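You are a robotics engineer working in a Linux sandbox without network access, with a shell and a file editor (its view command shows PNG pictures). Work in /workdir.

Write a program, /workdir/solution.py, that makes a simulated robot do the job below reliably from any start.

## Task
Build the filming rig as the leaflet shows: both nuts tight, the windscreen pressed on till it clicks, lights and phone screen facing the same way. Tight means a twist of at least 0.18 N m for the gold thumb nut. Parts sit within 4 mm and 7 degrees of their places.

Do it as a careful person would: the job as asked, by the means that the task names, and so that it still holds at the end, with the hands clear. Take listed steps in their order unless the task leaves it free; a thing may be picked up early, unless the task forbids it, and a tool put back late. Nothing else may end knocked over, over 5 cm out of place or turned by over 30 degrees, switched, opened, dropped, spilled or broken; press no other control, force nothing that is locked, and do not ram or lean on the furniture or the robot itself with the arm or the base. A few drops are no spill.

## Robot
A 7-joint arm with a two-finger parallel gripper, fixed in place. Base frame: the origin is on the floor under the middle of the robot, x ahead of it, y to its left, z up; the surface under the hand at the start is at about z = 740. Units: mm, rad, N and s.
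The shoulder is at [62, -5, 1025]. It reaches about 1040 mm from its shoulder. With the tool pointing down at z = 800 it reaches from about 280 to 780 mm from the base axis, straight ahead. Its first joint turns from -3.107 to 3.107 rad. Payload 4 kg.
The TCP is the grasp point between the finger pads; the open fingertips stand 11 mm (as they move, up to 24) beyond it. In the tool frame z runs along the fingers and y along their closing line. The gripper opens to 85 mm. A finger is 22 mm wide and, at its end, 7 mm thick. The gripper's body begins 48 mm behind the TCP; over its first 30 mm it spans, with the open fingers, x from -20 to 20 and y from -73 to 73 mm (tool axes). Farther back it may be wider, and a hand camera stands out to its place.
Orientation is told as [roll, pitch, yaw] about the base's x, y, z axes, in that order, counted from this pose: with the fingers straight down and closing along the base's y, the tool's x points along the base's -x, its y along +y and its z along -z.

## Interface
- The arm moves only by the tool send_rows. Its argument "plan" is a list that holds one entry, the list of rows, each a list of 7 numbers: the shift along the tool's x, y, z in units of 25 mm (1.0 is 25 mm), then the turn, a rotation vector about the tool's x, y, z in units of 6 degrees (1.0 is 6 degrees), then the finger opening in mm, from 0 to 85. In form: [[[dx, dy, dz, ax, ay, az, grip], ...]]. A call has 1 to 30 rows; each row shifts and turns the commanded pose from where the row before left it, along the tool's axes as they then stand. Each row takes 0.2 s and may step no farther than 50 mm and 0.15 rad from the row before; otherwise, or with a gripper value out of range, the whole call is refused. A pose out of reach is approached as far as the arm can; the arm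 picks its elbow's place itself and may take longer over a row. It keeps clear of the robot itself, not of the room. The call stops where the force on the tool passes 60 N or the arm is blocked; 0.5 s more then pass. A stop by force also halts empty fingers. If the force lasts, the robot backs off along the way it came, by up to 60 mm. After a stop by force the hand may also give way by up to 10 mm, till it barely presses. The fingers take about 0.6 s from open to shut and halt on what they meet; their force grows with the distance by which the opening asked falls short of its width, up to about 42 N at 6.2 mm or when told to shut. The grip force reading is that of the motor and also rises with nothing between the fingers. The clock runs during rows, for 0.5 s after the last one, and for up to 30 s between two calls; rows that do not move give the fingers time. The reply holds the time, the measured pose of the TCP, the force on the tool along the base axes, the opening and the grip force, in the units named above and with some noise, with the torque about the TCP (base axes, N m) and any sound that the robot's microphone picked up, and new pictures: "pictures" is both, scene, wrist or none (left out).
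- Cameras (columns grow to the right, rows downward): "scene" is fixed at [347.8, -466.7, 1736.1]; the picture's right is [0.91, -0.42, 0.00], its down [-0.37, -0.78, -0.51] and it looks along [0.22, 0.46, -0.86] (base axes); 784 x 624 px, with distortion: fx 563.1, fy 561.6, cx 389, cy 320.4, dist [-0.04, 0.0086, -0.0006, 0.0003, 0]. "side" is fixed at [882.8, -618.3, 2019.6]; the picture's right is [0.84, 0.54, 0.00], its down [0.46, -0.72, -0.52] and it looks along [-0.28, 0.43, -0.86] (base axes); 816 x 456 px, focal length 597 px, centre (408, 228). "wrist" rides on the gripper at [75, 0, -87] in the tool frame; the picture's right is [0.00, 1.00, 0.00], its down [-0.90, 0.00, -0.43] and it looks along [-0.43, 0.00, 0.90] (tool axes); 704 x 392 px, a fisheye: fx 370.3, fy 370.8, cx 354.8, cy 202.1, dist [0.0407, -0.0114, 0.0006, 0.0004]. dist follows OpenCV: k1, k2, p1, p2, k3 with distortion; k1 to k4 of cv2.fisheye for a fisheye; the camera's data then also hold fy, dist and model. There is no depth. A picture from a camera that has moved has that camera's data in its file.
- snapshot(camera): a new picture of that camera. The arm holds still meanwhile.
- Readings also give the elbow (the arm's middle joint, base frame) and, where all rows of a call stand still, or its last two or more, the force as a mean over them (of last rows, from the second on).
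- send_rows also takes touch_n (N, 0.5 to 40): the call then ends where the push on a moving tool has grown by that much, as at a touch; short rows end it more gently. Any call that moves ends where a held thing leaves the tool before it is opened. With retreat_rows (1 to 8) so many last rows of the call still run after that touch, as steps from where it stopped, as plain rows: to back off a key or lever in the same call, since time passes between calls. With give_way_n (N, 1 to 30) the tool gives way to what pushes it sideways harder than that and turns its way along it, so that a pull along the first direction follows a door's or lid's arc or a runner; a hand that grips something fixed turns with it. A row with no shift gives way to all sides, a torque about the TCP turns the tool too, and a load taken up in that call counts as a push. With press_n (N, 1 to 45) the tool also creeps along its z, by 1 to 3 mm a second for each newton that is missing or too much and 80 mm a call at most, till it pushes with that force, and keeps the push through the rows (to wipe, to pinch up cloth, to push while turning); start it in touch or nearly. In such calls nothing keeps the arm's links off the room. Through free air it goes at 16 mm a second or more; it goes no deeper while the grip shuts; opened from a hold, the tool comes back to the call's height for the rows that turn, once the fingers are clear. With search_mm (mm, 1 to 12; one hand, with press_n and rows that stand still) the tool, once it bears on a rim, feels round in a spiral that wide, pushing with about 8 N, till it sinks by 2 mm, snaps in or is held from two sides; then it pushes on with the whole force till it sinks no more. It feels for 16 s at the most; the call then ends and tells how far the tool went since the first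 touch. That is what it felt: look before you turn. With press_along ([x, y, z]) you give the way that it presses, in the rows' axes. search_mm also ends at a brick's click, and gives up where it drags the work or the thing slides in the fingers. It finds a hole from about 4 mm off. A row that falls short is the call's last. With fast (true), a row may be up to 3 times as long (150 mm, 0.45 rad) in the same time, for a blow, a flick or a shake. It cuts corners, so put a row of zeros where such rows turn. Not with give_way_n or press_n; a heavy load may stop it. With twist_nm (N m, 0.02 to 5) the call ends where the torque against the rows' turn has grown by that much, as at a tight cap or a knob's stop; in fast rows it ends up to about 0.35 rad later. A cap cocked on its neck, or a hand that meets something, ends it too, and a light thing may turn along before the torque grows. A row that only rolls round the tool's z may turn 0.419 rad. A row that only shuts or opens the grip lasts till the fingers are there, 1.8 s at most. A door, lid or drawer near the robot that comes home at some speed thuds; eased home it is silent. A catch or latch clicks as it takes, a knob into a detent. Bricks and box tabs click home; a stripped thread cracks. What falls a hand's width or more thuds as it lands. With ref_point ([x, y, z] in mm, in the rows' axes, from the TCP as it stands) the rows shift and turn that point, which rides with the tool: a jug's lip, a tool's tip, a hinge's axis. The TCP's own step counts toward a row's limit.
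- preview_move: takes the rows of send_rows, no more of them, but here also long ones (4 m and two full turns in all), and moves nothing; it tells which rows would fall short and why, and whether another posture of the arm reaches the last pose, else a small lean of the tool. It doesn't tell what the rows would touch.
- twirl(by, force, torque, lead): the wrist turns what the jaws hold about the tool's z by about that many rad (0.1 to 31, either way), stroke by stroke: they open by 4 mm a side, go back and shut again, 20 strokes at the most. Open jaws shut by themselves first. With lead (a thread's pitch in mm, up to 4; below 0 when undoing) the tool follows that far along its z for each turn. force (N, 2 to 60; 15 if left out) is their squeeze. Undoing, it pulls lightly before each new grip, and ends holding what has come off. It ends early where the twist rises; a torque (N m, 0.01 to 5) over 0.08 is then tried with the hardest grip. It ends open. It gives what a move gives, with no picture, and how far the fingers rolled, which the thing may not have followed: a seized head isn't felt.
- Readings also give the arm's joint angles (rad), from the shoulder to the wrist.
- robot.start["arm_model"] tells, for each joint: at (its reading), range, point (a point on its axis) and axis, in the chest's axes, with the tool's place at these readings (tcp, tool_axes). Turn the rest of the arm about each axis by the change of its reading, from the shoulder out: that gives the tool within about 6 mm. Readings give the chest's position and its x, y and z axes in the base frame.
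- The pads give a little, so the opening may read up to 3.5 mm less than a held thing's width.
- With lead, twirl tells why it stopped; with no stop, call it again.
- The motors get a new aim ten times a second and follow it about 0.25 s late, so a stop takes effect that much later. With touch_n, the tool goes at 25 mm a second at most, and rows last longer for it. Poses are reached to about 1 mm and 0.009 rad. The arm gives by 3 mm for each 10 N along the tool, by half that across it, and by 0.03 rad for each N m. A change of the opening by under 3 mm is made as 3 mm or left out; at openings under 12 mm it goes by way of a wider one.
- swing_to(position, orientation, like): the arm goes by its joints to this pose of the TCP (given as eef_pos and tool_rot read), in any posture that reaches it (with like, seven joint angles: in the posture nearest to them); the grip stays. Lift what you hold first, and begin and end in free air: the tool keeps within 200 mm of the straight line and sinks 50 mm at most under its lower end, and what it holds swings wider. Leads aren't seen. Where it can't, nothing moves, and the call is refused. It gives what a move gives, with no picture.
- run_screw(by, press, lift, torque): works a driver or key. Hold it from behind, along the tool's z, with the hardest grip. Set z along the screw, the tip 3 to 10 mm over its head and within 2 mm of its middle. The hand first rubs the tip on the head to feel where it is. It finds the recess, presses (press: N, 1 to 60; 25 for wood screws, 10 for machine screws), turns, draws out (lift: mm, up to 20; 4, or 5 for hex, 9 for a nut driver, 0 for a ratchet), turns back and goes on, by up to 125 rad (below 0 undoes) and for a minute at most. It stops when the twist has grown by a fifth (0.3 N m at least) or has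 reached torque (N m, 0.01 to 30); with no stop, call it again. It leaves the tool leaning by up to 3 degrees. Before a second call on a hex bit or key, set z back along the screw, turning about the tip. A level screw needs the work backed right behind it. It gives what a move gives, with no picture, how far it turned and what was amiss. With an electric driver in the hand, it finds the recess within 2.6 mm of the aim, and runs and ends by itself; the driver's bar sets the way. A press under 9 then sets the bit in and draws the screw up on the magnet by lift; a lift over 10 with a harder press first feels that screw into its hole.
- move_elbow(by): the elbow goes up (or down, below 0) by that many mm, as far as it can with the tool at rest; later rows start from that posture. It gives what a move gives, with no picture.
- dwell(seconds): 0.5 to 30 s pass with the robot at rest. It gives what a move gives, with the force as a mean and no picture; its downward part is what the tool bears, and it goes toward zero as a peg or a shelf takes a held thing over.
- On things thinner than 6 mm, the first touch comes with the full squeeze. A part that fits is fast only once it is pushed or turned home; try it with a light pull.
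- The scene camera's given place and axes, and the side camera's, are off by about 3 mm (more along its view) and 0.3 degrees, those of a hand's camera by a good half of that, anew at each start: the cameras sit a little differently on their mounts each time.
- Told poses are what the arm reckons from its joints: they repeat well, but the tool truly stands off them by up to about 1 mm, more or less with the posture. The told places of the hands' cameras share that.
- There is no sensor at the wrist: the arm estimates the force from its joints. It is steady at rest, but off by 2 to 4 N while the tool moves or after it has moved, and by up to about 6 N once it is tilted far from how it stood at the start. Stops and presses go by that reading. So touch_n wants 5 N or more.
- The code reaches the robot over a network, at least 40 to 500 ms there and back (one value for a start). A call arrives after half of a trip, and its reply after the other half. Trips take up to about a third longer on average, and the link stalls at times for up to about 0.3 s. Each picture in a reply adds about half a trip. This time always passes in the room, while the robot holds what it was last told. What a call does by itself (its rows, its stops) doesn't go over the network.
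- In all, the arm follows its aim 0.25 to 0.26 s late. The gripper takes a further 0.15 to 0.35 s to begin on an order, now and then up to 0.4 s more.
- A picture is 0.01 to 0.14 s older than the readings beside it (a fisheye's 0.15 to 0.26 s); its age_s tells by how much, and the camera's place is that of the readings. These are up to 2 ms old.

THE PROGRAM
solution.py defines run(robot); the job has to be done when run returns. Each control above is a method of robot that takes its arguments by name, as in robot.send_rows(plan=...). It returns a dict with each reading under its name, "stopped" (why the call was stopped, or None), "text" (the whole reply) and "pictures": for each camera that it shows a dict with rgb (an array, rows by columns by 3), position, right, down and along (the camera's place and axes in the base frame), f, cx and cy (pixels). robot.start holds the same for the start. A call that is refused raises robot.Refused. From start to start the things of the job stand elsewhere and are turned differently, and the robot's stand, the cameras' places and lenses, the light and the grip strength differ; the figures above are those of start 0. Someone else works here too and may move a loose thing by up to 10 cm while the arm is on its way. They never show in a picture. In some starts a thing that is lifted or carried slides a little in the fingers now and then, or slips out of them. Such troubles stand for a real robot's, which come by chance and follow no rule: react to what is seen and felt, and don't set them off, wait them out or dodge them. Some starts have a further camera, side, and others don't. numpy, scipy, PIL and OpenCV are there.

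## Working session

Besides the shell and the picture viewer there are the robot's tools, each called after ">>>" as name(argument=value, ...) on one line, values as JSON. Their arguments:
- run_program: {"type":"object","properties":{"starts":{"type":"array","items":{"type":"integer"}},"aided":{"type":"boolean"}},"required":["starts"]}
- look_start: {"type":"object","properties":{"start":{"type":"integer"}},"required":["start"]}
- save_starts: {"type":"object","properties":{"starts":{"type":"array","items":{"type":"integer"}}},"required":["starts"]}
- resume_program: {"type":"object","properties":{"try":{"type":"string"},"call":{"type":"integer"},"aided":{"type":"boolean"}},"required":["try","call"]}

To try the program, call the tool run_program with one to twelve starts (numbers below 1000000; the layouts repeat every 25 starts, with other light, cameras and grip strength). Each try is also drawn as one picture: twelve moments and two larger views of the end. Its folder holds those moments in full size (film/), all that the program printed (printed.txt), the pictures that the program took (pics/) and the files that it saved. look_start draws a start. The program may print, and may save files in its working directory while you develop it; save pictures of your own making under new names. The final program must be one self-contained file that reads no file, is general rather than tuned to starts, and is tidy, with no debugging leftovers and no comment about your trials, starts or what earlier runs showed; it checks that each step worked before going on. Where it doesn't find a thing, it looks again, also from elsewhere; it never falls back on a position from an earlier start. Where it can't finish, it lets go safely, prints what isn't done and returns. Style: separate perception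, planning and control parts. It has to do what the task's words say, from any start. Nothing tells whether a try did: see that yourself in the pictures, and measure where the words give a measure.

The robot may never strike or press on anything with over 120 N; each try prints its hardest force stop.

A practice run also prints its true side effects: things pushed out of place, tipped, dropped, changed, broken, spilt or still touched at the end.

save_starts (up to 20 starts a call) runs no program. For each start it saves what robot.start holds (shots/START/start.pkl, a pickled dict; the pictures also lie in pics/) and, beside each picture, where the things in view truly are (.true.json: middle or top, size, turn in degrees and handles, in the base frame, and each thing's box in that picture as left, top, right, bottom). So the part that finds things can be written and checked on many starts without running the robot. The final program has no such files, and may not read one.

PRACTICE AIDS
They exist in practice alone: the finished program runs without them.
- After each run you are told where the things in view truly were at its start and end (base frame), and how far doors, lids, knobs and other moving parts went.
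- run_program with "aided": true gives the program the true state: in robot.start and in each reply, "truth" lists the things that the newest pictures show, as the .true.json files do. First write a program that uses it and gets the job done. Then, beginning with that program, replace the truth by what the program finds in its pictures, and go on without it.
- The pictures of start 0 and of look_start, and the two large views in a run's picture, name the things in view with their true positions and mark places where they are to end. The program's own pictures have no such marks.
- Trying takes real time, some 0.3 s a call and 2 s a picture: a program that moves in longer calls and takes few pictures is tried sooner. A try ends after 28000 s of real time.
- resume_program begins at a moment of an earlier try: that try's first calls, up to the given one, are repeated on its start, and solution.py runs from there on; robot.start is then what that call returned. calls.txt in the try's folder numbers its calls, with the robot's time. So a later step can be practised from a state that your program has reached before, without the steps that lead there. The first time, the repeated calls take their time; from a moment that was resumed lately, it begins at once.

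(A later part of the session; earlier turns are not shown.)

```bash
cd /workdir; cat src/75_worker.py src/90_job.py dev/rec.py dev/lib.py dev/replay.py dev/ed.py dev/calls.py dev/pics.py dev/worlds.py
```

```text
# =====================================================================================
# Control: looking, carrying, taking and setting down
# =====================================================================================

class Setback(Exception):
    """A step did not work; it may be tried again."""


@dataclass
class Load:
    thing: Thing
    grasp: Grasp
    in_hand: np.ndarray    # the part's pose in the tool frame


class Worker:
    """The arm with its camera, what it knows of the table, and what it holds."""

    def __init__(self, robot):
        self.arm, self.world = Arm(robot), World()
        self.mount_error = np.eye(4)
        self.load = None

    def look(self):
        picture = self.arm.picture()
        held = self.load and self.load.thing.kind.shape.solids.moved(self.load.in_hand)
        view = View(picture, self.arm.tool, self.arm.opening, held)
        view.correct(self.mount_error)
        return view

    def body(self):
        if self.load:
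            return laden_body(self.arm.opening, self.load.thing.kind, self.load.in_hand)
        return hand_body(round(min(self.arm.opening, WIDEST)))

    def space(self):
        return Space(self.world, self.load and self.load.thing)

    def travel(self, goal):
        """Takes the hand and its load through free space to the goal."""
        route = plan_route(self.space(), self.body(), self.arm.aim, goal)
        if route is None:
            raise Setback('there is no free way')
        up, joints, down = route
        arrived = self.arm.move(*up) and (joints is None or self.arm.swing(joints)) and self.arm.move(*down)
        self.check_hold()
        if not arrived:
            raise Setback('the arm was stopped on its way')

    def check_hold(self):
        if self.load and self.arm.opening < self.load.grasp.width * 0.85 - 1.5:
            self.load = None
            raise Setback('the part slipped out of the fingers')

    def first_survey(self, start):
        """Looks over the whole table, learns how the hand camera sits, and finds the things."""
        scene = View(start['pictures']['scene'])
        x, y, _ = scene.on_level(scene.middle[None], TABLE_Z)[0] - SHOULDER
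        views = [self.look()]
        for stand, opening in zip(survey_stands(math.atan2(y, x)), itertools.chain((60, 30), itertools.repeat(WIDEST))):
            if self.arm.swing(posture(stand)):
                if opening != self.arm.asked:
                    self.arm.grip(opening)
                views.append(self.look())
        self.mount_error = calibrate(views)
        self.world.find_table(views, math.atan2(y, x))
        if self.world.table is None:
            raise Setback('the table was not found')
        self.world.find_missing(views, (BAR, PEG_BLOCK, SLOTTED_BLOCK))
        self.mount_error = calibrate(views, self.world.things)
        self.world.find_missing(views)

    def follow(self, thing, views):
        """Finds a loose thing anew in close views; tells whether it was still about where it had been."""
        fit = refit(self.world, thing, views)
        if rating(fit) < 0.5 and not is_stored(thing):
            fit = max(fit, search_near(self.world, thing, views), key=rating)
        if rating(fit) < PRESENT:
            raise Setback(f'the {thing.kind.name} is not where it was')
        moved = norm(apply(fit.frame, thing.kind.middle) - thing.middle)
        turned = angle_between(fit.frame, thing.frame) if thing.kind.turns else 0
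        thing.frame = fit.frame
        return moved < 5 and turned < 0.1

    def take(self, thing, transfer):
        """Takes a thing up; gives False if it has been moved, so that the transfer must be planned anew."""
        arm, grasp, views = self.arm, transfer.grasp, []
        arm.grip(grasp.opening)
        ready = backed(grasp.tool_at(thing.kind, thing.frame), STAND_OFF)
        for stand in vantages(self.space(), self.body(), ready, thing, self.world.solids(thing))[:1] + [ready]:
            self.travel(stand)
            views.append(self.look())
            if not self.follow(thing, views):
                return False
        tool = grasp.tool_at(thing.kind, thing.frame)
        if not arm.move(backed(tool, STAND_OFF - 8), tool, speed=60, touch_n=14):
            arm.move(ready)
            raise Setback(f'the fingers met something at the {thing.kind.name}')
        width = arm.grip(grasp.width - 3 if thing.kind is WINDSCREEN else 0)
        if abs(width - grasp.width) > 3.6:
            arm.grip(grasp.opening)
            arm.move(ready, speed=100)
            raise Setback(f'the fingers missed the {thing.kind.name}')
        self.load = Load(thing, grasp, inv(arm.tool) @ tool @ inv(grasp.hand))
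        self.load.in_hand[1, 3] = inv(grasp.hand)[1, 3]
        arm.move_by(LIFT * Z, speed=50)
        self.check_hold()
        return True

    def look_at_seat(self, seat, views):
        """Looks at the held part and at the host that is to take it."""
        load, host = self.load, self.world.the(seat.host)
        views.append(self.look())
        fit, slipped = fit_load(load.thing.kind, load.in_hand, views[-1])
        if slipped:
            load.in_hand = fit.frame
        load.thing.frame = shifted(load.thing.frame, 1e4 * Z)
        seen = refit(self.world, host, views)
        if rating(seen) > 0.2:
            self.world.move(host, seen.frame)
        return fit.frame

    def set_in(self, seat, transfer):
        """Brings the held part to its seat and pushes it home."""
        arm, load, host, views = self.arm, self.load, self.world.the(seat.host), []
        in_host = inv(host.frame) @ transfer.target.frame
        hover = shifted(transfer.target.frame @ inv(load.in_hand), (seat.entry + HOVER) * Z)
        for stand in vantages(self.space(), self.body(), hover, host, self.world.solids(host, load.thing))[:1] + [None]:
            hover = shifted(host.frame @ in_host @ inv(load.in_hand), (seat.entry + HOVER) * Z)
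            self.travel(hover if stand is None else stand)
            in_hand = self.look_at_seat(seat, views)
        home = host.frame @ in_host @ inv(in_hand)
        free = arm.force
        arm.move(shifted(home, (seat.entry + 3) * Z), shifted(home, -6 * Z), speed=20, touch_n=10)
        short = arm.tool[2, 3] - home[2, 3]
        print(seat.kind.name, 'short', round(short, 1), arm.tool[:2, 3] - home[:2, 3], arm.force - free)
        down = (-arm.tool[2, :3]).tolist()
        if seat.kind is NUT:
            for _ in range(4):
                arm.note(arm.robot.twirl(by=31, force=20, torque=0.3, lead=1.25))
                print(arm.reply['text'][-200:], arm.tool[2, 3] - home[2, 3])
                if arm.reply['stopped']:
                    break
            arm.asked = arm.opening
        else:
            if short > seat.entry * 0.6:
                arm.rest(3, press_n=15, search_mm=3, press_along=down)
                arm.aim = arm.tool
                print('   search', arm.tool[:3, 3] - home[:3, 3], arm.force - free, arm.reply['stopped'])
            arm.move_by((home[2, 3] - arm.aim[2, 3] - 10) * Z, speed=15, touch_n=15)
            print('   press', arm.tool[:3, 3] - home[:3, 3], arm.force - free, arm.reply['stopped'])
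            arm.move(arm.tool)
        load.thing.frame, load.thing.seat = host.frame @ in_host, seat
        self.let_go()

    def let_go(self):
        self.arm.grip(self.load.grasp.release)
        self.load = None
        self.arm.move(backed(self.arm.tool, STAND_OFF), speed=100)

    def lay_down(self, transfer):
        arm, load = self.arm, self.load
        self.travel(shifted(transfer.target.frame @ inv(load.in_hand), 20 * Z))
        load.in_hand = fit_load(load.thing.kind, load.in_hand, self.look())[0].frame
        home = transfer.target.frame @ inv(load.in_hand)
        arm.move(shifted(home, HOVER * Z), speed=60)
        arm.move(shifted(home, -0.5 * Z), speed=15, touch_n=8)
        load.thing.frame = transfer.target.frame
        self.let_go()

# =====================================================================================
# The job
# =====================================================================================

def install(worker, seat):
    for _ in range(6):
        thing, transfer = plan_step(worker.world, seat)
        if not transfer:
            raise Setback('no grasp suits')
        if worker.take(thing, transfer):
            if transfer.target.seat:
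                worker.set_in(seat, transfer)
                worker.look()
                return
            worker.lay_down(transfer)


def prepare(worker, start):
    worker.first_survey(start)
    world = worker.world
    base = world.the(BASE)
    base.frame = min((base.frame, base.frame @ HALF_TURN), key=lambda frame: sum(rehearse(world, frame)[0]))


def run(robot):
    worker = Worker(robot)
    prepare(worker, robot.start)
    for seat in SEATS:
        if not any(thing.seat is seat for thing in worker.world.things):
            install(worker, seat)

# ---------------- dev: recording and resuming ----------------
import pickle, traceback, time as _time, base64
np.set_printoptions(precision=2, suppress=True, linewidth=170)
KINDS = {k.name: k for k in list(globals().values()) if isinstance(k, Kind)}
DEV = dict(log=[], states={}, notes=[], worker=None)
def note(*a):
    DEV['notes'].append('[%d] ' % (len(DEV['log']) - 1) + ' '.join(str(round(x, 2)) if isinstance(x, float) else str(x) for x in a))
    if DEV.get('echo'): _print(DEV['notes'][-1])
_print = print
def print(*a): note(*a)
def state_of(w):
    return dict(table=w.world.table, mount=w.mount_error, things=[(t.kind.name, t.frame.copy(), SEATS.index(t.seat) if t.seat else None) for t in w.world.things])
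def restore(w, s):
    w.world.table, w.mount_error = s['table'], s['mount']
    w.world.things = [Thing(KINDS[n], f, None if i is None else SEATS[i]) for n, f, i in s['things']]
def strip(r):
    return {**r, 'pictures': {k: {a: b for a, b in p.items() if a != 'rgb'} for k, p in (r.get('pictures') or {}).items()}}
class Recorder:
    def __init__(s, robot):
        s.robot, s.start, s.Refused = robot, robot.start, robot.Refused
        DEV['log'].append(('start', {}, strip(robot.start)))
    def __getattr__(s, name):
        def call(**k):
            t0 = _time.time()
            try: r = getattr(s.robot, name)(**k)
            except s.Refused as e:
                DEV['log'].append((name, k, str(e))); note('REFUSED', name, e); raise
            DEV['log'].append((name, k, dict(strip(r), real=_time.time() - t0)))
            if 'heard' in r['text']: note('SOUND', r.get('heard'))
            return r
        return call
def hook(owner, name, after=None, before=None):
    d = globals(); f = d[name] if owner is None else getattr(owner, name)
    def g(*a, **k):
        if before: before(*a, **k)
        r = f(*a, **k)
        if after: after(r, *a, **k)
        return r
    if owner is None: d[name] = g
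    else: setattr(owner, name, g)
def delta(a, b, p=(0, 0, 0)): return '%s %s' % (apply(b, p) - apply(a, p), rotvec_of(b[:3, :3] @ a[:3, :3].T) / DEG)
def brief(f): return '%.2f(%.2f/%.2f/%.0f)' % (rating(f), f.score, f.colour, f.amount)
hook(None, 'refit', lambda r, w, t, v: note('  refit', t.kind.name, brief(r), delta(t.frame, r.frame, t.kind.middle)))
hook(None, 'search_near', lambda r, w, t, *a: note('  NEAR', t.kind.name, brief(r), delta(t.frame, r.frame, t.kind.middle)))
hook(None, 'fit_load', lambda r, k, h, v: note('  load', brief(r[0]), 'SLIP' if r[1] else '', delta(h, r[0].frame)))
def _save(w, seat):
    DEV['worker'] = w; DEV['states'][SEATS.index(seat)] = (len(DEV['log']) - 1, state_of(w))
    if SEATS.index(seat) >= STOP: raise KeyboardInterrupt
    note('=== seat', SEATS.index(seat), seat.kind.name, 't', w.arm.reply['time'], 'cpu', _time.process_time())
hook(None, 'install', before=_save)
hook(Worker, 'take', before=lambda w, t, x: note('take', t.kind.name, 'cost', float(x.cost), 'final', bool(x.target.seat), 'w', x.grasp.width, 'tilts', round(tilt_of(x.grasp.tool_at(t.kind, t.frame), -Z) / DEG), round(tilt_of(x.target.frame @ x.grasp.hand, -Z) / DEG)))
_prepare = prepare
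def prepare(w, start):
    if STATE: restore(w, pickle.loads(base64.b64decode(STATE)))
    else: _prepare(w, start)
_run = run
def run(robot):
    try: _run(Recorder(robot))
    except KeyboardInterrupt: pass
    except Exception: note(traceback.format_exc()[-900:])
    if DEV['worker']: DEV['states']['end'] = (len(DEV['log']) - 1, state_of(DEV['worker']))
    if not DEV.get('echo'):
        pickle.dump(dict(log=DEV['log'], states=DEV['states'], state0=STATE), open('log.pkl', 'wb'))
        open('notes.txt', 'w').write('\n'.join(DEV['notes']) + '\n')
        _print('\n'.join(DEV['notes'][-2:])[-400:])
import glob,pickle,sys,inspect,json,time
sys.path.insert(0,'/workdir/dev')
from mont import mont
for f in sorted(glob.glob('/workdir/src/*.py')): exec(compile(open(f).read(),f,'exec'))
np.set_printoptions(precision=2,suppress=True,linewidth=170)
def load(run):
    S=pickle.load(open(f'/workdir/runs/{run}/shots.pkl','rb')); out=[]
    for p in S:
        v=View(p,pose(*p['tcp']),p['grip']); v.name=p['name']; v.truth=p.get('truth'); v.q=p.get('q'); out.append(v)
    return out
def overlay(v,items,scale=3,pad=15,crop=True,size=None):
    P=[]
    for shape,T in items:
        p=apply(T,shape.contours(apply(inv(T),v.eye))[0]); P.append(v.project(p))
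    P=np.vstack(P); P=P[v.inside(P,0)]
    if crop and len(P): lo=np.maximum(P.min(0)-pad,0).astype(int); hi=np.minimum(P.max(0)+pad,v.size).astype(int)
    else: lo=np.array([0,0]);hi=v.size
    if size: scale=size/max(hi-lo)
    im=cv2.resize(v.rgb[lo[1]:hi[1],lo[0]:hi[0]],None,fx=scale,fy=scale,interpolation=cv2.INTER_CUBIC)
    for p in (P-lo+.5)*scale-.5: cv2.circle(im,(int(p[0]*16),int(p[1]*16)),14,(0,255,0),-1,cv2.LINE_AA,4)
    return np.ascontiguousarray(im[::-1,::-1]) if v.fisheye else im
def rectify(v,T,o,ex,ey,xr,yr,ppm=8,grid=5):
    xs=np.arange(xr[0],xr[1],1/ppm);ys=np.arange(yr[1],yr[0],-1/ppm)
    P=np.asarray(o,float)+xs[None,:,None]*ex+ys[:,None,None]*ey
    im=cv2.remap(v.rgb,v.project(apply(T,P)).astype(np.float32),None,cv2.INTER_CUBIC)
    for x in range(int(np.ceil(xr[0]/grid))*grid,int(xr[1]),grid):
        for y in range(int(np.ceil(yr[0]/grid))*grid,int(yr[1]),grid):
            c=(int(round((x-xr[0])*ppm)),int(round((yr[1]-y)*ppm)))
            cv2.circle(im,c,2 if x%(2*grid)==0 and y%(2*grid)==0 else 1,(0,200,0),-1)
        if x%(2*grid)==0: cv2.putText(im,str(x),(int((x-xr[0])*ppm)-10,12),0,.4,(0,130,0),1)
    for y in range(int(np.ceil(yr[0]/grid/2))*2*grid,int(yr[1]),2*grid): cv2.putText(im,str(y),(0,int((yr[1]-y)*ppm)+4),0,.4,(0,130,0),1)
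    return im
def flat(x,y,z,yaw): return pose((x,y,z),turn(Z*yaw*DEG))
class Ob:
    def __init__(s,fn,T,views,free='',st=None,**P):
        s.fn=fn;s.T=T;s.T0=T;s.views=views;s.P={k:float(p.default) for k,p in inspect.signature(fn).parameters.items()};s.P.update(P);s.P0=dict(s.P)
        s.free=list(s.P) if free=='*' else free.split(); s.st=springs((20,20,.3),(.003,.003,.2)) if st is None else st
def bundle(obs,he=None,fit_he=True,vs=(0.3,0.001),reaches=(7,5,4,3,2,2,2),psig=1.0,verbose=True):
    views=list({id(v):v for o in obs for v in o.views}.values())
    he=np.zeros(6) if he is None else np.array(he,float); vd={id(v):np.zeros(6) for v in views}
    n=6; vi={}
    for v in views: vi[id(v)]=n;n+=6
    for o in obs: o.i=n;n+=6+len(o.free)
    tw=lambda t:pose(t[:3],turn(t[3:]))
    for reach in reaches:
        for v in views: v.frame=v.told@tw(he)@tw(vd[id(v)]); v.cache.pop('hand',None)
        K=np.zeros((n,n));st=np.zeros(n);C=[];G=[];W=[]
        K[:6,:6]=springs(2.,.006) if fit_he else springs(1e-4,1e-7); st[:6]=he if fit_he else 0
        for v in views: i=vi[id(v)];K[i:i+6,i:i+6]=springs(*vs);st[i:i+6]=vd[id(v)]
        for o in obs:
            sh=o.fn(**o.P);o.shape=sh; i=o.i;K[i:i+6,i:i+6]=o.st; st[i:i+6]=np.r_[o.T[:3,3]-o.T0[:3,3],rotvec_of(o.T[:3,:3]@o.T0[:3,:3].T)]
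            alt=[]
            for j,k in enumerate(o.free):
                K[i+6+j,i+6+j]=psig**-2; st[i+6+j]=o.P[k]-o.P0[k]; alt.append(o.fn(**{**o.P,k:o.P[k]+1e-4}))
            o.sc=[]
            for v in o.views:
                m=match_edges(v,sh,o.T,reach,own_hand=getattr(o,'own',False))
                if not m: continue
                c=np.zeros((len(m.gap),n)); c[:,i:i+6]=twist_columns(m,o.T[:3,3])
                cc=-twist_columns(m,v.eye); Rc=v.frame[:3,:3]; cc=np.hstack([cc[:,:3]@Rc,cc[:,3:]@Rc]); c[:,:6]=cc; c[:,vi[id(v)]:vi[id(v)]+6]=cc
                e=apply(inv(o.T),v.eye); p0=sh.all_contours(e)[0]
                for j,a in enumerate(alt):
                    p1=a.all_contours(e)[0]
                    if len(p1)==len(p0): c[:,i+6+j]=(((p1-p0)[m.number]/1e-4)@o.T[:3,:3].T*m.slope).sum(1)
                C.append(c);G.append(m.gap);W.append(m.weight*m.trust); o.sc.append((m.weight*m.trust*np.exp(-.5*(m.gap/.8)**2)).sum()/m.weight.sum())
        step,N=robust_step(np.vstack(C),np.concatenate(G),np.concatenate(W),.4*reach,K,st)
        he+=step[:6]
        for v in views: vd[id(v)]+=step[vi[id(v)]:vi[id(v)]+6]
        for o in obs:
            o.T=twisted(o.T,step[o.i:o.i+6],o.T[:3,3])
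            for j,k in enumerate(o.free): o.P[k]+=step[o.i+6+j]
    sg=np.sqrt(np.diag(np.linalg.inv(N)))
    for v in views: v.frame=v.told@tw(he)@tw(vd[id(v)]); v.d=vd[id(v)]
    if verbose:
        print('he',he[:3],he[3:]/DEG,'sig',sg[:3],sg[3:6]/DEG,'view rms',np.sqrt((np.array(list(vd.values()))**2).mean(0))*[1,1,1,57,57,57])
        for o in obs:
            o.shape=o.fn(**o.P)
            print(o.fn.__name__,o.T[:3,3],Rotation.from_matrix(o.T[:3,:3]).as_euler('xyz',degrees=True),'score',np.array(o.sc))
            if o.free: print('    ',', '.join(f'{k}={o.P[k]:.2f}'+('?' if sg[o.i+6+j]>.3 else '') for j,k in enumerate(o.free)))
    return he
from replay import full_log
KINDS={k.name:k for k in list(globals().values()) if isinstance(k,Kind)}
class Try:
    def __init__(s,run): s.D=full_log(run); s.L=s.D['log']
    def world(s,seat):
        st=s.D['states'][seat][1]; return World(st['table'],[Thing(KINDS[n],f,None if i is None else SEATS[i]) for n,f,i in st['things']])
    def view(s,i,load=None):
        r=s.L[i][2];p=r['pictures']['wrist'];v=View(p,camera_frame(p)@inv(CAMERA_MOUNT),r['grip_width'],load);v.correct(s.D['states']['end'][1]['mount']);v.truth=r.get('truth');return v
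    def he(s): M=s.D['states']['end'][1]['mount']; return np.r_[M[:3,3],rotvec_of(M[:3,:3])]
# replay(run, own=True) -> runs the try's own solution.py (or the present src) on its recorded replies
import pickle,glob,sys,cv2,numpy as np
sys.path.insert(0,'/workdir/dev')
def full_log(run):
    D=pickle.load(open(f'/workdir/runs/{run}/log.pkl','rb')); L=D['log']
    for cam in ('wrist','scene','side'):
        need=[r['pictures'][cam] for n,k,r in L if not isinstance(r,str) and cam in r['pictures']]
        files=sorted(glob.glob(f'/workdir/runs/{run}/pics/*_{cam}.png'),key=lambda f:int(f.split('/')[-1].split('_')[0]))
        if len(files)!=len(need): print('pics',cam,len(files),len(need))
        for p,f in zip(need[::-1],files[::-1]): p['rgb']=np.ascontiguousarray(cv2.imread(f)[...,::-1])
    return D
class Player:
    class Refused(Exception): pass
    def __init__(s,L,upto): s.L=L;s.i=0;s.start=L[0][2];s.upto=upto
    def __getattr__(s,name):
        def call(**k):
            s.i+=1
            if s.i>=len(s.L) or s.i>s.upto: raise KeyboardInterrupt
            n,k0,r=s.L[s.i]
            if n!=name or set(k)!=set(k0): print('DIVERGED at',s.i,name,n); raise KeyboardInterrupt
            if isinstance(r,str): raise s.Refused(r)
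            return r
        return call
def program(run,own=True):
    G={'__name__':'sol'}; import types; m=types.ModuleType('sol'); sys.modules['sol']=m; G=m.__dict__
    if own: exec(compile(open(f'/workdir/runs/{run}/solution.py').read(),f'/workdir/runs/{run}/solution.py','exec'),G)
    else:
        for f in sorted(glob.glob('/workdir/src/*.py'))+['/workdir/dev/rec.py']: exec(compile(open(f).read(),f,'exec'),G)
        G['STOP']=99
    return G
def replay(run,G,seat=None,upto=1e9,echo=True):
    import base64
    D=full_log(run); P=Player(D['log'],upto); G['STATE']=D['state0']; G['DEV']['echo']=True
    if not echo: G['_print']=lambda *a:None
    if seat is not None:
        n,s=D['states'][seat]; G['STATE']=base64.b64encode(pickle.dumps(s)); P.i=n; P.start=D['log'][n][2]; G['DEV']['log']+=[None]*n
    G['run'](P); return G['DEV']['worker']
def ed(p,*pairs):
    p='/workdir/'+p; s=open(p).read()
    for a,b in zip(pairs[::2],pairs[1::2]):
        assert s.count(a)==1,(s.count(a),a)
        s=s.replace(a,b)
    open(p,'w').write(s)
def redef(p,name,new):
    """replace a top-level def/class or a method (name with leading 4 spaces)"""
    import re
    p='/workdir/'+p; L=open(p).read().split('\n'); ind=len(name)-len(name.lstrip()); name=name.strip()
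    i=[k for k,l in enumerate(L) if re.match(' '*ind+r'(def|class) '+name+r'\b',l)]; assert len(i)==1,(name,i); i=i[0]
    j=i+1
    while j<len(L) and (not L[j].strip() or len(L[j])-len(L[j].lstrip())>ind): j+=1
    while not L[j-1].strip(): j-=1
    if not new.strip():
        while not L[i-1].strip(): i-=1
    L[i:j]=new.strip('\n').split('\n') if new.strip() else []
    open(p,'w').write('\n'.join(L))
import sys,pickle,numpy as np
np.set_printoptions(precision=2,suppress=True,linewidth=200)
L=pickle.load(open(f'/workdir/runs/{sys.argv[1]}/log.pkl','rb'))['log']
known=('time','eef_pos','tool_rot','ft_force','ft_torque','grip_width','grip_force','joint angles','elbow','chest position','chest axes','mean force')
for spec in sys.argv[2:]:
    a,_,b=spec.partition('-')
    for i in range(int(a),min(int(b or a)+1,len(L))):
        n,k,r=L[i]
        o={x:(np.round(y,2).tolist() if not isinstance(y,str) else y) for x,y in k.items() if x not in('plan','position','orientation','press_along')}
        if 'plan' in k: n='rows%d'%len(k['plan'][0])
        if isinstance(r,str): print(i,n,o,r); continue
        if 'eef_pos' not in r: print(i,n,o,r['text'][:300]); continue
        o.pop('like',0)
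        print(i,n,' '.join(f'{x}={y}' for x,y in o.items()),'t',r['time'],r['eef_pos'],'F',r.get('mean force',r['ft_force']),'T',r['ft_torque'],'w',r['grip_width'],'q',np.array(r['joint angles']),' | '.join(l for l in r['text'].split('\n') if l.split(':')[0] not in known and not l.startswith('pic'))[:400])
# pics.py RUN COLS SCALE CALL[:x0,y0,x1,y1]...
import sys; sys.path.insert(0,'/workdir/dev')
from replay import *; from mont import mont
L=full_log(sys.argv[1])['log']; ims=[]
for a in sys.argv[4:]:
    i,_,c=a.partition(':'); im=np.ascontiguousarray(L[int(i)][2]['pictures']['wrist']['rgb'])
    if c: x0,y0,x1,y1=map(int,c.split(',')); im=im[y0:y1,x0:x1].copy()
    cv2.putText(im,i,(3,12),0,.4,(0,160,0),1); ims.append(im)
mont(ims,int(sys.argv[2]),scale=float(sys.argv[3]))
# worlds from truth, for offline planning
exec(open('/workdir/dev/lib.py').read())
def truth_world(s):
    T=pickle.load(open('/workdir/tmp/truth0.pkl','rb'))[s]; W=World()
    K={'rig base':BASE,'battery':BATTERY,'rig bar':BAR,'nut':NUT,'ring light':RING_LIGHT,'cradle':CRADLE,'fill':FILL_LIGHT,'mount':MOUNT,'filter':FILTER,'pencil':MICROPHONE,'purple phone':PHONE,'pop':POP_SHIELD,'windscreen':WINDSCREEN,'rig leaflet':LEAFLET}
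    for t in T:
        k=[v for n,v in K.items() if n in t['name']]
        if not k: continue
        k=k[0];R=turn(t['yaw']*DEG*Z)@turn(t['tilt']*DEG*X)
        if k is FILL_LIGHT:
            d={3:'009_start28',21:'010_start46',23:'010_start48'}.get(s)
            if d: R=dict(pickle.load(open(f'/workdir/tmp/det_{d}.pkl','rb'))[0])['fill light'][:3,:3]
        F=pose(t['centre']-R@k.middle,R)
        if not any(x[0] is k for x in STORES): F[2,3]-=apply(F,k.skin)[:,2].min()-740
        W.things.append(Thing(k,F))
    for b,k,x in ((PEG_BLOCK,RING_LIGHT,135),(SLOTTED_BLOCK,PHONE,61)):
        F=W.the(k).frame@pose(rot=turn(90*DEG*Z))@pose((-x,0,0));F[2,3]=740;W.things.append(Thing(b,F))
    try: W.table=pickle.load(open(f'/workdir/tmp/table{s}.pkl','rb'))[0];L=pickle.load(open(f'/workdir/tmp/table{s}.pkl','rb'))[1]
    except FileNotFoundError:
        d=pickle.load(open(f'/workdir/shots/{s}/start.pkl','rb'));tool=pose(d['eef_pos'],FINGERS_DOWN)
        V=[View(p,tool,85) for p in d['pictures'].values()];c=W.the(BASE).middle-SHOULDER
        W.find_table(V,math.atan2(c[1],c[0]));P=apply(W.table,TABLE.skin)
        L=W.search_table(LEAFLET,Field(V,P.min(0)-200,P.max(0)+200,5,W.solids()),W.solids());print('leaf',s,rating(L),L.frame[:3,3],W.table[:3,3]);L=L.frame
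        pickle.dump((W.table,L),open(f'/workdir/tmp/table{s}.pkl','wb'))
    if not W.all(LEAFLET): W.things.append(Thing(LEAFLET,L))
    return W
if __name__=='__main__':
    for s in map(int,sys.argv[1:]):
        W=truth_world(s);b=W.the(BASE);t0=time.time()
        facing,drag,awk=plan_site(W,b.frame);t1=time.time()
        b.frame=F=(drag.base_at(b.frame) if drag else b.frame)@facing;c=rehearse(W,F)[0];out=''
        for t in awk:
            out+=' | '+t.kind.name
            for _ in range(3):
                x=plan_transfer(W,t);out+=' %.1f'%x.cost if x else ' NONE'
                if not x: break
                t.frame=x.target.frame
                if tilt_of(t.frame)<.7: break
        print(s,'front %4.0f'%(math.atan2(-F[1,1],-F[0,1])/DEG),' '.join('%3.1f'%x if x<99 else ' XX' for x in c),'%.0f+%.0fs'%(t1-t0,time.time()-t1),drag and (drag.side,round(drag.angle/DEG),drag.slide) or '',out,flush=True)
```

```bash
cd /workdir; ls tmp | head -100; cat runs/013_start0/notes.txt | tail -70
```

```text
a.py
b1.py
b2.py
b3.py
b4.py
b5.py
b6.py
b7.py
b8.py
c1.py
det_009_start25.pkl
det_009_start28.pkl
det_010_start12.pkl
det_010_start26.pkl
det_010_start27.pkl
det_010_start29.pkl
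det_010_start32.pkl
det_010_start35.pkl
det_010_start41.pkl
det_010_start43.pkl
det_010_start46.pkl
det_010_start48.pkl
he.py
lay.py
m.png
o.txt
ortho.py
tab.py
tab2.py
table0.pkl
table1.pkl
table10.pkl
table11.pkl
table12.pkl
table13.pkl
table14.pkl
table15.pkl
table16.pkl
table17.pkl
table18.pkl
table19.pkl
table2.pkl
table20.pkl
table21.pkl
table22.pkl
table23.pkl
table24.pkl
table3.pkl
table4.pkl
table5.pkl
table6.pkl
table7.pkl
table8.pkl
table9.pkl
truth0.pkl
w.txt
[46]   NEAR phone cradle 0.42(0.63/0.69/274) [ 0.11 -0.02 -0.4 ] [0.02 0.05 0.39]
[48]   refit phone cradle 0.46(0.61/0.76/533) [-0.22 -0.37  0.46] [ 0.01  0.03 -0.11]
[48]   NEAR phone cradle 0.45(0.60/0.76/533) [-0.11 -0.4   0.85] [ 0.08  0.   -0.07]
[55]   load 0.53(0.62/0.88/196)  [-0.14 -0.01 -0.04] [-0.02 -0.32  0.08]
[55]   refit bar 0.69(0.86/0.82/217) [ 0.15  0.45 -0.17] [-0.11 -0.03 -0.01]
[57]   load 0.49(0.57/0.89/196)  [-0.18  0.01 -0.03] [-0.03 -0.32  0.04]
[57]   refit bar 0.75(0.85/0.90/403) [ 0.11 -0.06 -0.02] [-0.11  0.    0.01]
[58] phone cradle short -0.6 [ 0.13 -0.36] [0.37 0.9  1.53]
[59]    press [ 0.23 -0.36 -0.64] [-0.33  0.2   2.03] stopped in row 5: the force on the tool changed by as much as was asked; the commanded pose now lies on the row's line, as far along as the tool got
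[63] === seat 7 ring light t 831.2 cpu 14.6
[63] take ring light cost 0.48 final True w 18.4 tilts 7 8
[68]   refit ring light 0.82(0.88/0.97/167) [-0.27 -0.24  0.01] [-0.23  0.03  0.1 ]
[70]   refit ring light 0.86(0.90/0.98/247) [ 0.16 -0.11 -0.32] [0.02 0.03 0.04]
[77]   load 0.48(0.54/1.00/44)  [-0.3   0.15  0.03] [-0.03 -0.07  0.16]
[77]   refit bar 0.43(0.76/0.60/82) [ 0.   -1.06 -0.09] [ 0.03 -0.07 -0.03]
[79]   load 0.59(0.67/1.00/44)  [-0.25  0.13  0.02] [-0.02 -0.06  0.14]
[79]   refit bar 0.43(0.76/0.60/82) [-0.08  0.07 -0.13] [ 0.03 -0.1  -0.  ]
[80] ring light short 0.6 [ 0.54 -0.02] [-1.01  0.35  0.4 ]
[81]    press [ 0.64 -0.02  0.57] [-0.51  0.25  1.4 ] stopped in row 5: the force on the tool changed by as much as was asked; the commanded pose now lies on the row's line, as far along as the tool got
[85] === seat 8 microphone t 884.3 cpu 15.87
[85] take microphone cost 0.05 final True w 21.6 tilts 7 7
[89]   refit microphone 0.42(0.69/0.67/54) [ 1.19 -0.73  0.07] [-0.01  0.01 -0.  ]
[91]   refit microphone 0.43(0.71/0.64/105) [-0.6   0.53  0.99] [ 0.08  0.19 -0.02]
[97]   load 0.52(0.70/0.84/49)  [ 0.29 -0.09  0.02] [0.02 0.11 0.01]
[97]   refit microphone mount 0.52(0.84/0.65/135) [-0.12  0.76 -0.21] [0.01 0.07 0.15]
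[99]   load 0.55(0.76/0.81/50)  [-0.01 -0.14 -0.01] [ 0.05 -0.06  0.03]
[99]   refit microphone mount 0.54(0.87/0.64/188) [ 0.03 -0.07 -0.17] [-0.11  0.02 -0.05]
[100] microphone short 1.1 [0.42 0.12] [-1.72 -0.98  7.62]
[101]    press [0.72 0.42 1.07] [-2.72 -1.38 12.92] None
[105] === seat 9 phone t 923.4 cpu 17.16
[105] take phone cost 0.63 final True w 68 tilts 23 23
[110]   refit phone 0.43(0.82/0.54/166) [ 0.22 -1.01  0.79] [-0.14 -0.11 -0.71]
[112]   refit phone 0.50(0.84/0.60/336) [ 0.15  0.19 -0.04] [-0.08 -0.02 -0.32]
[119]   load 0.28(0.78/0.37/165)  [ 0.21 -0.17 -0.2 ] [ 0.05  0.24 -0.09]
[119]   refit phone cradle 0.49(0.70/0.72/229) [ 0.46  0.43 -0.18] [-0.08 -0.03 -0.37]
[121]   load 0.28(0.83/0.35/165)  [ 0.17 -0.21 -0.17] [ 0.05  0.22 -0.13]
[121]   refit phone cradle 0.52(0.65/0.80/425) [-0.02 -0.35 -0.37] [-0.18  0.08  0.07]
[122] phone short 0.9 [0.15 0.  ] [ 0.71 -0.61  3.87]
[123]    press [0.05 0.1  0.75] [ 1.31 -0.61  4.17] stopped in row 6: the force on the tool changed by as much as was asked; the commanded pose now lies on the row's line, as far along as the tool got
[127] === seat 10 light filter t 977.6 cpu 18.84
[127] take light filter cost 0.08 final True w 3 tilts 7 8
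[132]   refit light filter 0.63(0.69/0.97/94) [ 0.17 -0.66  0.09] [ 0.06 -0.07 -0.42]
[134]   refit light filter 0.71(0.78/0.94/173) [ 0.33 -0.24  0.77] [ 0.04 -0.08 -0.28]
[141]   load 0.22(0.75/0.37/21)  [0.16 0.04 0.01] [-0.01  0.05  0.03]
[141]   refit fill light 0.60(0.62/0.98/221) [-0.03 -0.1  -0.41] [ 0.29  0.14 -0.18]
[143]   load 0.24(0.53/0.58/24) SLIP [-1.94 -0.56  6.6 ] [ 0.42  0.04 -0.34]
[143]   refit fill light 0.56(0.59/0.98/265) [-0.22  0.29 -0.43] [0.19 0.16 0.54]
[144] light filter short 3.9 [0.09 0.32] [-0.16 -0.24  1.28]
[145]    press [-0.01 -0.08 -3.28] [-1.46 -0.44  8.08] None
[149] === seat 11 pop shield t 1020.8 cpu 19.96
[149] take pop shield cost 0.15 final True w 6 tilts 0 0
[153]   refit pop shield 0.72(0.83/0.91/100) [0.14 0.03 0.01] [-0.09 -0.02 -0.28]
[155]   refit pop shield 0.67(0.81/0.85/161) [ 0.07 -0.13  0.17] [-0.05  0.03  0.03]
[161]   load 0.39(0.74/0.61/37)  [-0.05  0.01  0.  ] [ 0.02 -0.06  0.07]
[161]   refit microphone mount 0.69(0.85/0.85/124) [ 0.    0.65 -0.03] [ 0.03  0.05 -0.06]
[163]   load 0.53(0.72/0.89/30) SLIP [-1.52 -0.25 -1.86] [ 0.16 -2.53  0.15]
[163]   refit microphone mount 0.72(0.83/0.89/224) [ 0.26 -0.27  0.47] [0.07 0.01 0.39]
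[164] pop shield short 13.5 [ 0.54 -0.56] [ 0.07 -0.51  1.39]
[165]    search [ 0.64 -1.66 11.76] [-0.44 -0.47  7.8 ] None
[166]    press [ 1.04 -1.66 12.16] [0.47 1.79 3.59] stopped in row 7: the force on the tool changed by as much as was asked; the commanded pose now lies on the row's line, as far along as the tool got
[170] === seat 12 windscreen t 1076.1 cpu 20.86
[170] take windscreen cost 0.44 final True w 40 tilts 23 22
[174]   refit windscreen 0.54(0.92/0.66/49) [ 1.24  1.15 -1.35] [0.02 0.04 0.  ]
[176]   refit windscreen 0.51(0.91/0.60/92) [-0.25  0.14 -1.15] [ 0.02  0.02 -0.02]
[182]   load 0.25(0.82/0.36/33) SLIP [-1.78 -0.09  7.79] [0.12 8.5  0.04]
[182]   refit microphone 0.29(0.78/0.42/42) [-0.62 -0.09  0.24] [ 0.07 -0.03  0.  ]
[184]   load 0.26(0.83/0.37/33)  [0.06 0.04 0.01] [-0.01  0.03 -0.01]
[184]   refit microphone 0.29(0.79/0.42/42) [0.07 0.03 0.19] [ 0.04 -0.02 -0.  ]
[185] windscreen short -3.6 [-0.19  0.66] [ 0.8  -1.07  4.33]
[186]    press [-0.09  0.46 -9.2 ] [0.7  0.13 2.73] None
```

View /workdir/start0/pics/000_scene.png

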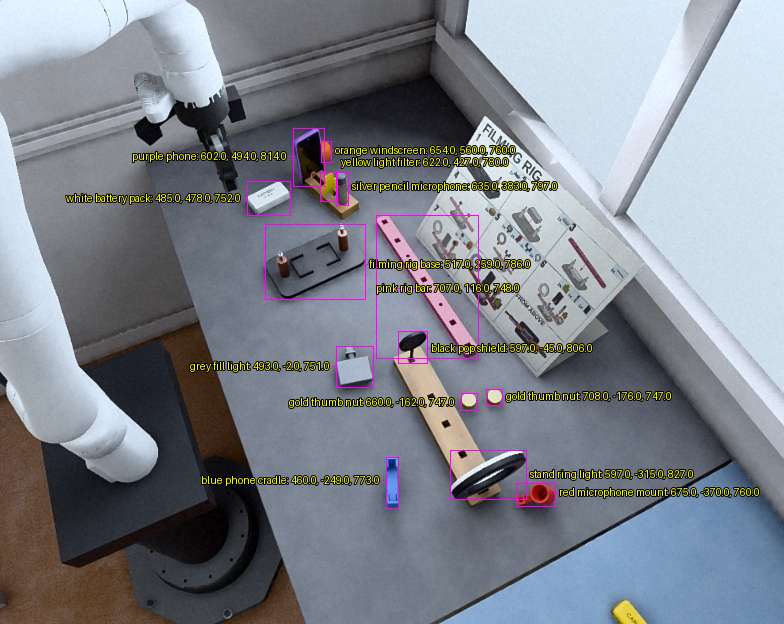

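```bash
cd /workdir; grep -v refit runs/012_start0/notes.txt | cut -c1-220 | head -60; grep -v refit runs/011_start8/notes.txt | cut -c1-220 | head -16
```

```text
[12] REFUSED swing_to it found no way there; nothing moved
[20] === seat 0 battery t 40.4 cpu 40.76
[20] take battery cost 0.4 final True w 46 tilts 15 15
[33]   load 0.26(0.34/0.90/38)  [ 0.03 -0.03 -0.  ] [ 0.01 -0.   -0.06]
[35]   load 0.74(0.94/0.91/38)  [-0.15  0.02  0.  ] [-0.01  0.09  0.07]
[36] battery short 5.7 [0.39 0.56] [-0.46  0.31  0.93]
[37]    search [-0.51  0.26  0.91] [-0.99 -0.38  9.29] None
[38]    press [-0.41  0.26  0.71] [ 0.34 -0.69 -0.37] stopped in row 5: the force on the tool changed by as much as was asked; the commanded pose now lies on the row's line, as far along as the tool got
[42] === seat 1 bar t 125.9 cpu 41.57
[42] take bar cost 0.23 final True w 30 tilts 0 0
[55]   load 0.45(0.63/0.80/60)  [-0.21 -0.03 -0.  ] [-0.    0.02 -0.09]
[57]   load 0.52(0.71/0.81/60)  [-0.23  0.01 -0.01] [-0.    0.15 -0.01]
[58] bar short 0.3 [0.1  0.07] [-1.92  0.53  0.44]
[59]    press [0.1  0.07 0.15] [-1.92  0.23  1.94] stopped in row 6: the force on the tool changed by as much as was asked; the commanded pose now lies on the row's line, as far along as the tool got
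[63] === seat 2 thumb nut t 172.8 cpu 42.38
[63] take thumb nut cost 0.01 final True w 28 tilts 0 0
[68]   NEAR thumb nut 0.49(0.70/0.79/47) [ 0.3  -0.72  0.14] [-0.    0.01  0.  ]
[76]   load 0.69(0.91/0.92/27) SLIP [-0.83 -0.03  1.62] [-0.02 -2.75  0.  ]
[78]   load 0.60(0.92/0.80/27)  [0.   0.02 0.  ] [-0.    0.03 -0.  ]
[79] thumb nut short 6.8 [-0.7  -0.14] [0.32 0.03 1.83]
[80] 0.705, 1.241, -0.536, 1.173, -2.978]
elbow: [290.8, 241.1, 1281.1]
chest position: [-0.1, 0.0, 1024.9]
chest axes: [[1.0, 0.0, 0.0], [0.0, 1.0, 0.0], [0.0, 0.0, 1.0]]
fingers rolled: 14.486
strokes: 6 3.53
[81] 0.672, 1.246, -0.515, 1.162, -2.824]
elbow: [293.0, 235.9, 1282.9]
chest position: [-0.1, 0.0, 1024.9]
chest axes: [[1.0, 0.0, 0.0], [0.0, 1.0, 0.0], [0.0, 0.0, 1.0]]
fingers rolled: 15.533
strokes: 6 1.43
[82] 307.1]
chest position: [-0.1, 0.0, 1024.9]
chest axes: [[1.0, 0.0, 0.0], [0.0, 1.0, 0.0], [0.0, 0.0, 1.0]]
fingers rolled: 7.854
strokes: 5
stopped: the twist at the wrist rose to the torque asked for -0.47
[85] === seat 3 thumb nut t 396.2 cpu 43.62
[85] take thumb nut cost 0.05 final True w 28 tilts 0 0
[97]   load 0.52(0.80/0.79/27)  [-0.    0.01  0.  ] [-0.    0.02  0.  ]
[99]   load 0.44(0.77/0.69/27)  [ 0.01 -0.01  0.  ] [0.   0.02 0.  ]
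[100] thumb nut short 7.8 [0.65 0.24] [-1.33 -1.26 -0.32]
[101]  0.827, 1.759, -0.611, 0.962, -3.07]
elbow: [190.1, 241.2, 1344.0]
chest position: [-0.1, 0.0, 1024.9]
chest axes: [[1.0, 0.0, 0.0], [0.0, 1.0, 0.0], [0.0, 0.0, 1.0]]
fingers rolled: 15.184
strokes: 6 4.38
[102]  0.838, 1.747, -0.62, 0.983, -3.068]
elbow: [192.1, 246.1, 1339.8]
chest position: [-0.1, 0.0, 1024.9]
chest axes: [[1.0, 0.0, 0.0], [0.0, 1.0, 0.0], [0.0, 0.0, 1.0]]
fingers rolled: 15.708
strokes: 6 1.98
[103] 373.1]
chest position: [-0.1, 0.0, 1024.9]
chest axes: [[1.0, 0.0, 0.0], [0.0, 1.0, 0.0], [0.0, 0.0, 1.0]]
fingers rolled: 6.964
strokes: 5
[11] REFUSED swing_to it found no way there; nothing moved
[17] === seat 0 battery t 38.6 cpu 28.58
[17] take battery cost 0.43 final True w 46 tilts 0 0
[32]   load 0.73(0.84/0.95/60)  [ 0.31 -0.13  0.02] [ 0.01  0.33 -0.09]
[34]   load 0.69(0.84/0.90/60)  [ 0.31 -0.12  0.02] [ 0.01  0.32 -0.11]
[37] battery short 3.5 [ 0.67 -0.1 ] [ 0.47 -0.02 -9.13]
[38]    search [ 1.27 -0.1   0.61] [ 0.91 -0.06  0.48] stopped in row 3: it sank and bears again, or is held from two sides; the commanded pose is now the measured one
[39]    press [ 1.27 -0.1   0.61] [-4.53 -1.25 15.22] None
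[43] === seat 1 bar t 131.4 cpu 29.14
[43] take bar cost 0.08 final True w 30 tilts 0 0
[59]   load 0.66(0.73/1.00/58)  [-0.34  0.03 -0.01] [0.   0.16 0.07]
[61]   load 0.71(0.78/1.00/60)  [ 0.08  0.01 -0.01] [0.   0.13 0.02]
[64] bar short -0.2 [ 0.69 -0.01] [ 0.33 -0.02  6.23]
[65]    press [ 0.79 -0.01 -0.15] [-3.28 -0.88 22.98] None
[69] === seat 2 thumb nut t 185.9 cpu 29.62
[69] take thumb nut cost 0.65 final True w 28 tilts 0 0
```

```bash
cd /workdir; python3 dev/calls.py 013_start0 144-146 164-167 177-190 | sed 's/q \[[^]]*\]//' | cut -c1-330; tail -5 runs/013_start0/calls.txt | cut -c1-200
```

```text
144 rows22 touch_n=10 t 1013.2 [694.0, 268.0, 926.6] F [0.0, -1.2, 0.7] T [0.29, 0.1, 0.27] w 2.3  joints allow a turn about the tool's z of: [2.967, -3.665] | stopped in row 20: the force on the tool changed by as much as was asked; the commanded pose now lies on the row's line, as far along as the tool got
145 rows7 touch_n=15 t 1015.4 [693.9, 267.6, 919.4] F [-1.3, -1.4, 7.5] T [0.39, 0.16, 0.22] w 2.3  joints allow a turn about the tool's z of: [2.967, -3.665]
146 rows1  t 1016.4 [693.6, 267.1, 919.5] F [0.3, -0.7, 1.0] T [0.44, -0.11, 0.16] w 2.3  joints allow a turn about the tool's z of: [2.967, -3.665]
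164 rows15 touch_n=10 t 1050.9 [636.0, 229.8, 961.3] F [-0.7, -3.6, 1.0] T [0.38, -0.14, 0.11] w 6.0  joints allow a turn about the tool's z of: [3.142, -3.665] | stopped in row 12: the force on the tool changed by as much as was asked; the commanded pose now lies on the row's line, as far along as the tool got
165 rows3 press_n=15 search_mm=3 t 1068.3 [636.1, 228.7, 959.6] F [-1.21, -3.56, 7.41] T [0.2, -0.14, 0.08] w 6.0  joints allow a turn about the tool's z of: [3.142, -3.665] | the tool went since the first touch: [0.4, -1.0, -1.3]
166 rows11 touch_n=15 t 1070.6 [636.5, 228.7, 960.0] F [-0.3, -1.3, 3.2] T [0.17, -0.18, 0.04] w 6.0  joints allow a turn about the tool's z of: [3.142, -3.665] | stopped in row 7: the force on the tool changed by as much as was asked; the commanded pose now lies on the row's line, as far along as the tool got
167 rows1  t 1071.7 [635.9, 228.3, 960.3] F [0.48, -1.26, 3.01] T [0.27, -0.26, 0.04] w 6.0  joints allow a turn about the tool's z of: [3.142, -3.665]
177 rows8 touch_n=14 t 1090.0 [651.0, 555.9, 770.3] F [0.6, -1.2, -1.1] T [0.21, -0.11, 0.21] w 56.4  joints allow a turn about the tool's z of: [3.316, -3.316]
178 rows2  t 1092.2 [651.2, 556.2, 770.1] F [-0.45, -1.45, -0.14] T [0.37, -0.44, 0.09] w 37.2  joints allow a turn about the tool's z of: [3.316, -3.316] | stopped in row 2: the held thing left the tool; the commanded pose is now the measured one
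179 rows5  t 1094.0 [651.1, 556.6, 798.7] F [-0.3, -1.5, -1.7] T [0.34, -0.09, 0.06] w 37.6  joints allow a turn about the tool's z of: [3.316, -3.316]
180 rows8  t 1096.5 [629.1, 535.9, 1019.0] F [-1.1, -2.2, 0.0] T [0.39, -0.23, 0.01] w 37.2  joints allow a turn about the tool's z of: [3.142, -3.142]
181 swing_to  t 1100.7 [703.7, 255.8, 1019.6] F [-2.4, -2.1, -1.1] T [0.38, -0.27, 0.0] w 37.6  
182 rows2 pictures=wrist t 1102.0 [703.8, 256.0, 1019.1] F [-2.58, -1.73, -1.04] T [0.25, -0.39, 0.02] w 37.6  joints allow a turn about the tool's z of: [4.363, -1.92]
183 rows3  t 1103.8 [634.9, 271.6, 987.8] F [-0.7, -1.6, -0.5] T [0.19, -0.13, 0.04] w 37.2  joints allow a turn about the tool's z of: [4.538, -2.269]
184 rows2 pictures=wrist t 1105.0 [634.8, 271.7, 987.4] F [-1.1, -1.43, -0.93] T [0.15, -0.19, 0.07] w 37.6  joints allow a turn about the tool's z of: [4.538, -2.269]
185 rows17 touch_n=10 t 1109.5 [634.3, 272.0, 946.9] F [-0.3, -2.5, 3.4] T [0.28, -0.07, 0.2] w 38.4  joints allow a turn about the tool's z of: [4.538, -2.443]
186 rows2 touch_n=15 t 1110.8 [634.4, 271.8, 941.3] F [-0.4, -1.3, 1.8] T [0.21, -0.06, 0.13] w 38.7  joints allow a turn about the tool's z of: [4.538, -2.443]
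187 rows1  t 1111.8 [634.4, 271.4, 941.4] F [-0.5, -1.5, 0.6] T [0.24, -0.1, 0.12] w 38.7  joints allow a turn about the tool's z of: [4.538, -2.443]
188 rows2  t 1113.3 [634.4, 271.5, 941.3] F [-0.34, -1.33, 0.07] T [0.22, -0.08, 0.12] w 48.4  joints allow a turn about the tool's z of: [4.538, -2.443]
189 rows4  t 1115.1 [632.4, 259.7, 989.8] F [0.8, -1.5, -1.1] T [0.21, 0.02, 0.07] w 48.4  joints allow a turn about the tool's z of: [4.538, -2.269]
190 rows2 pictures=wrist t 1116.3 [632.3, 259.7, 989.3] F [0.89, -1.39, -1.01] T [0.19, 0.04, 0.07] w 48.4  joints allow a turn about the tool's z of: [4.538, -2.269]
329 1110.8 s send_rows
330 1111.8 s send_rows
331 1113.3 s send_rows
332 1115.1 s send_rows
333 1116.3 s send_rows
```

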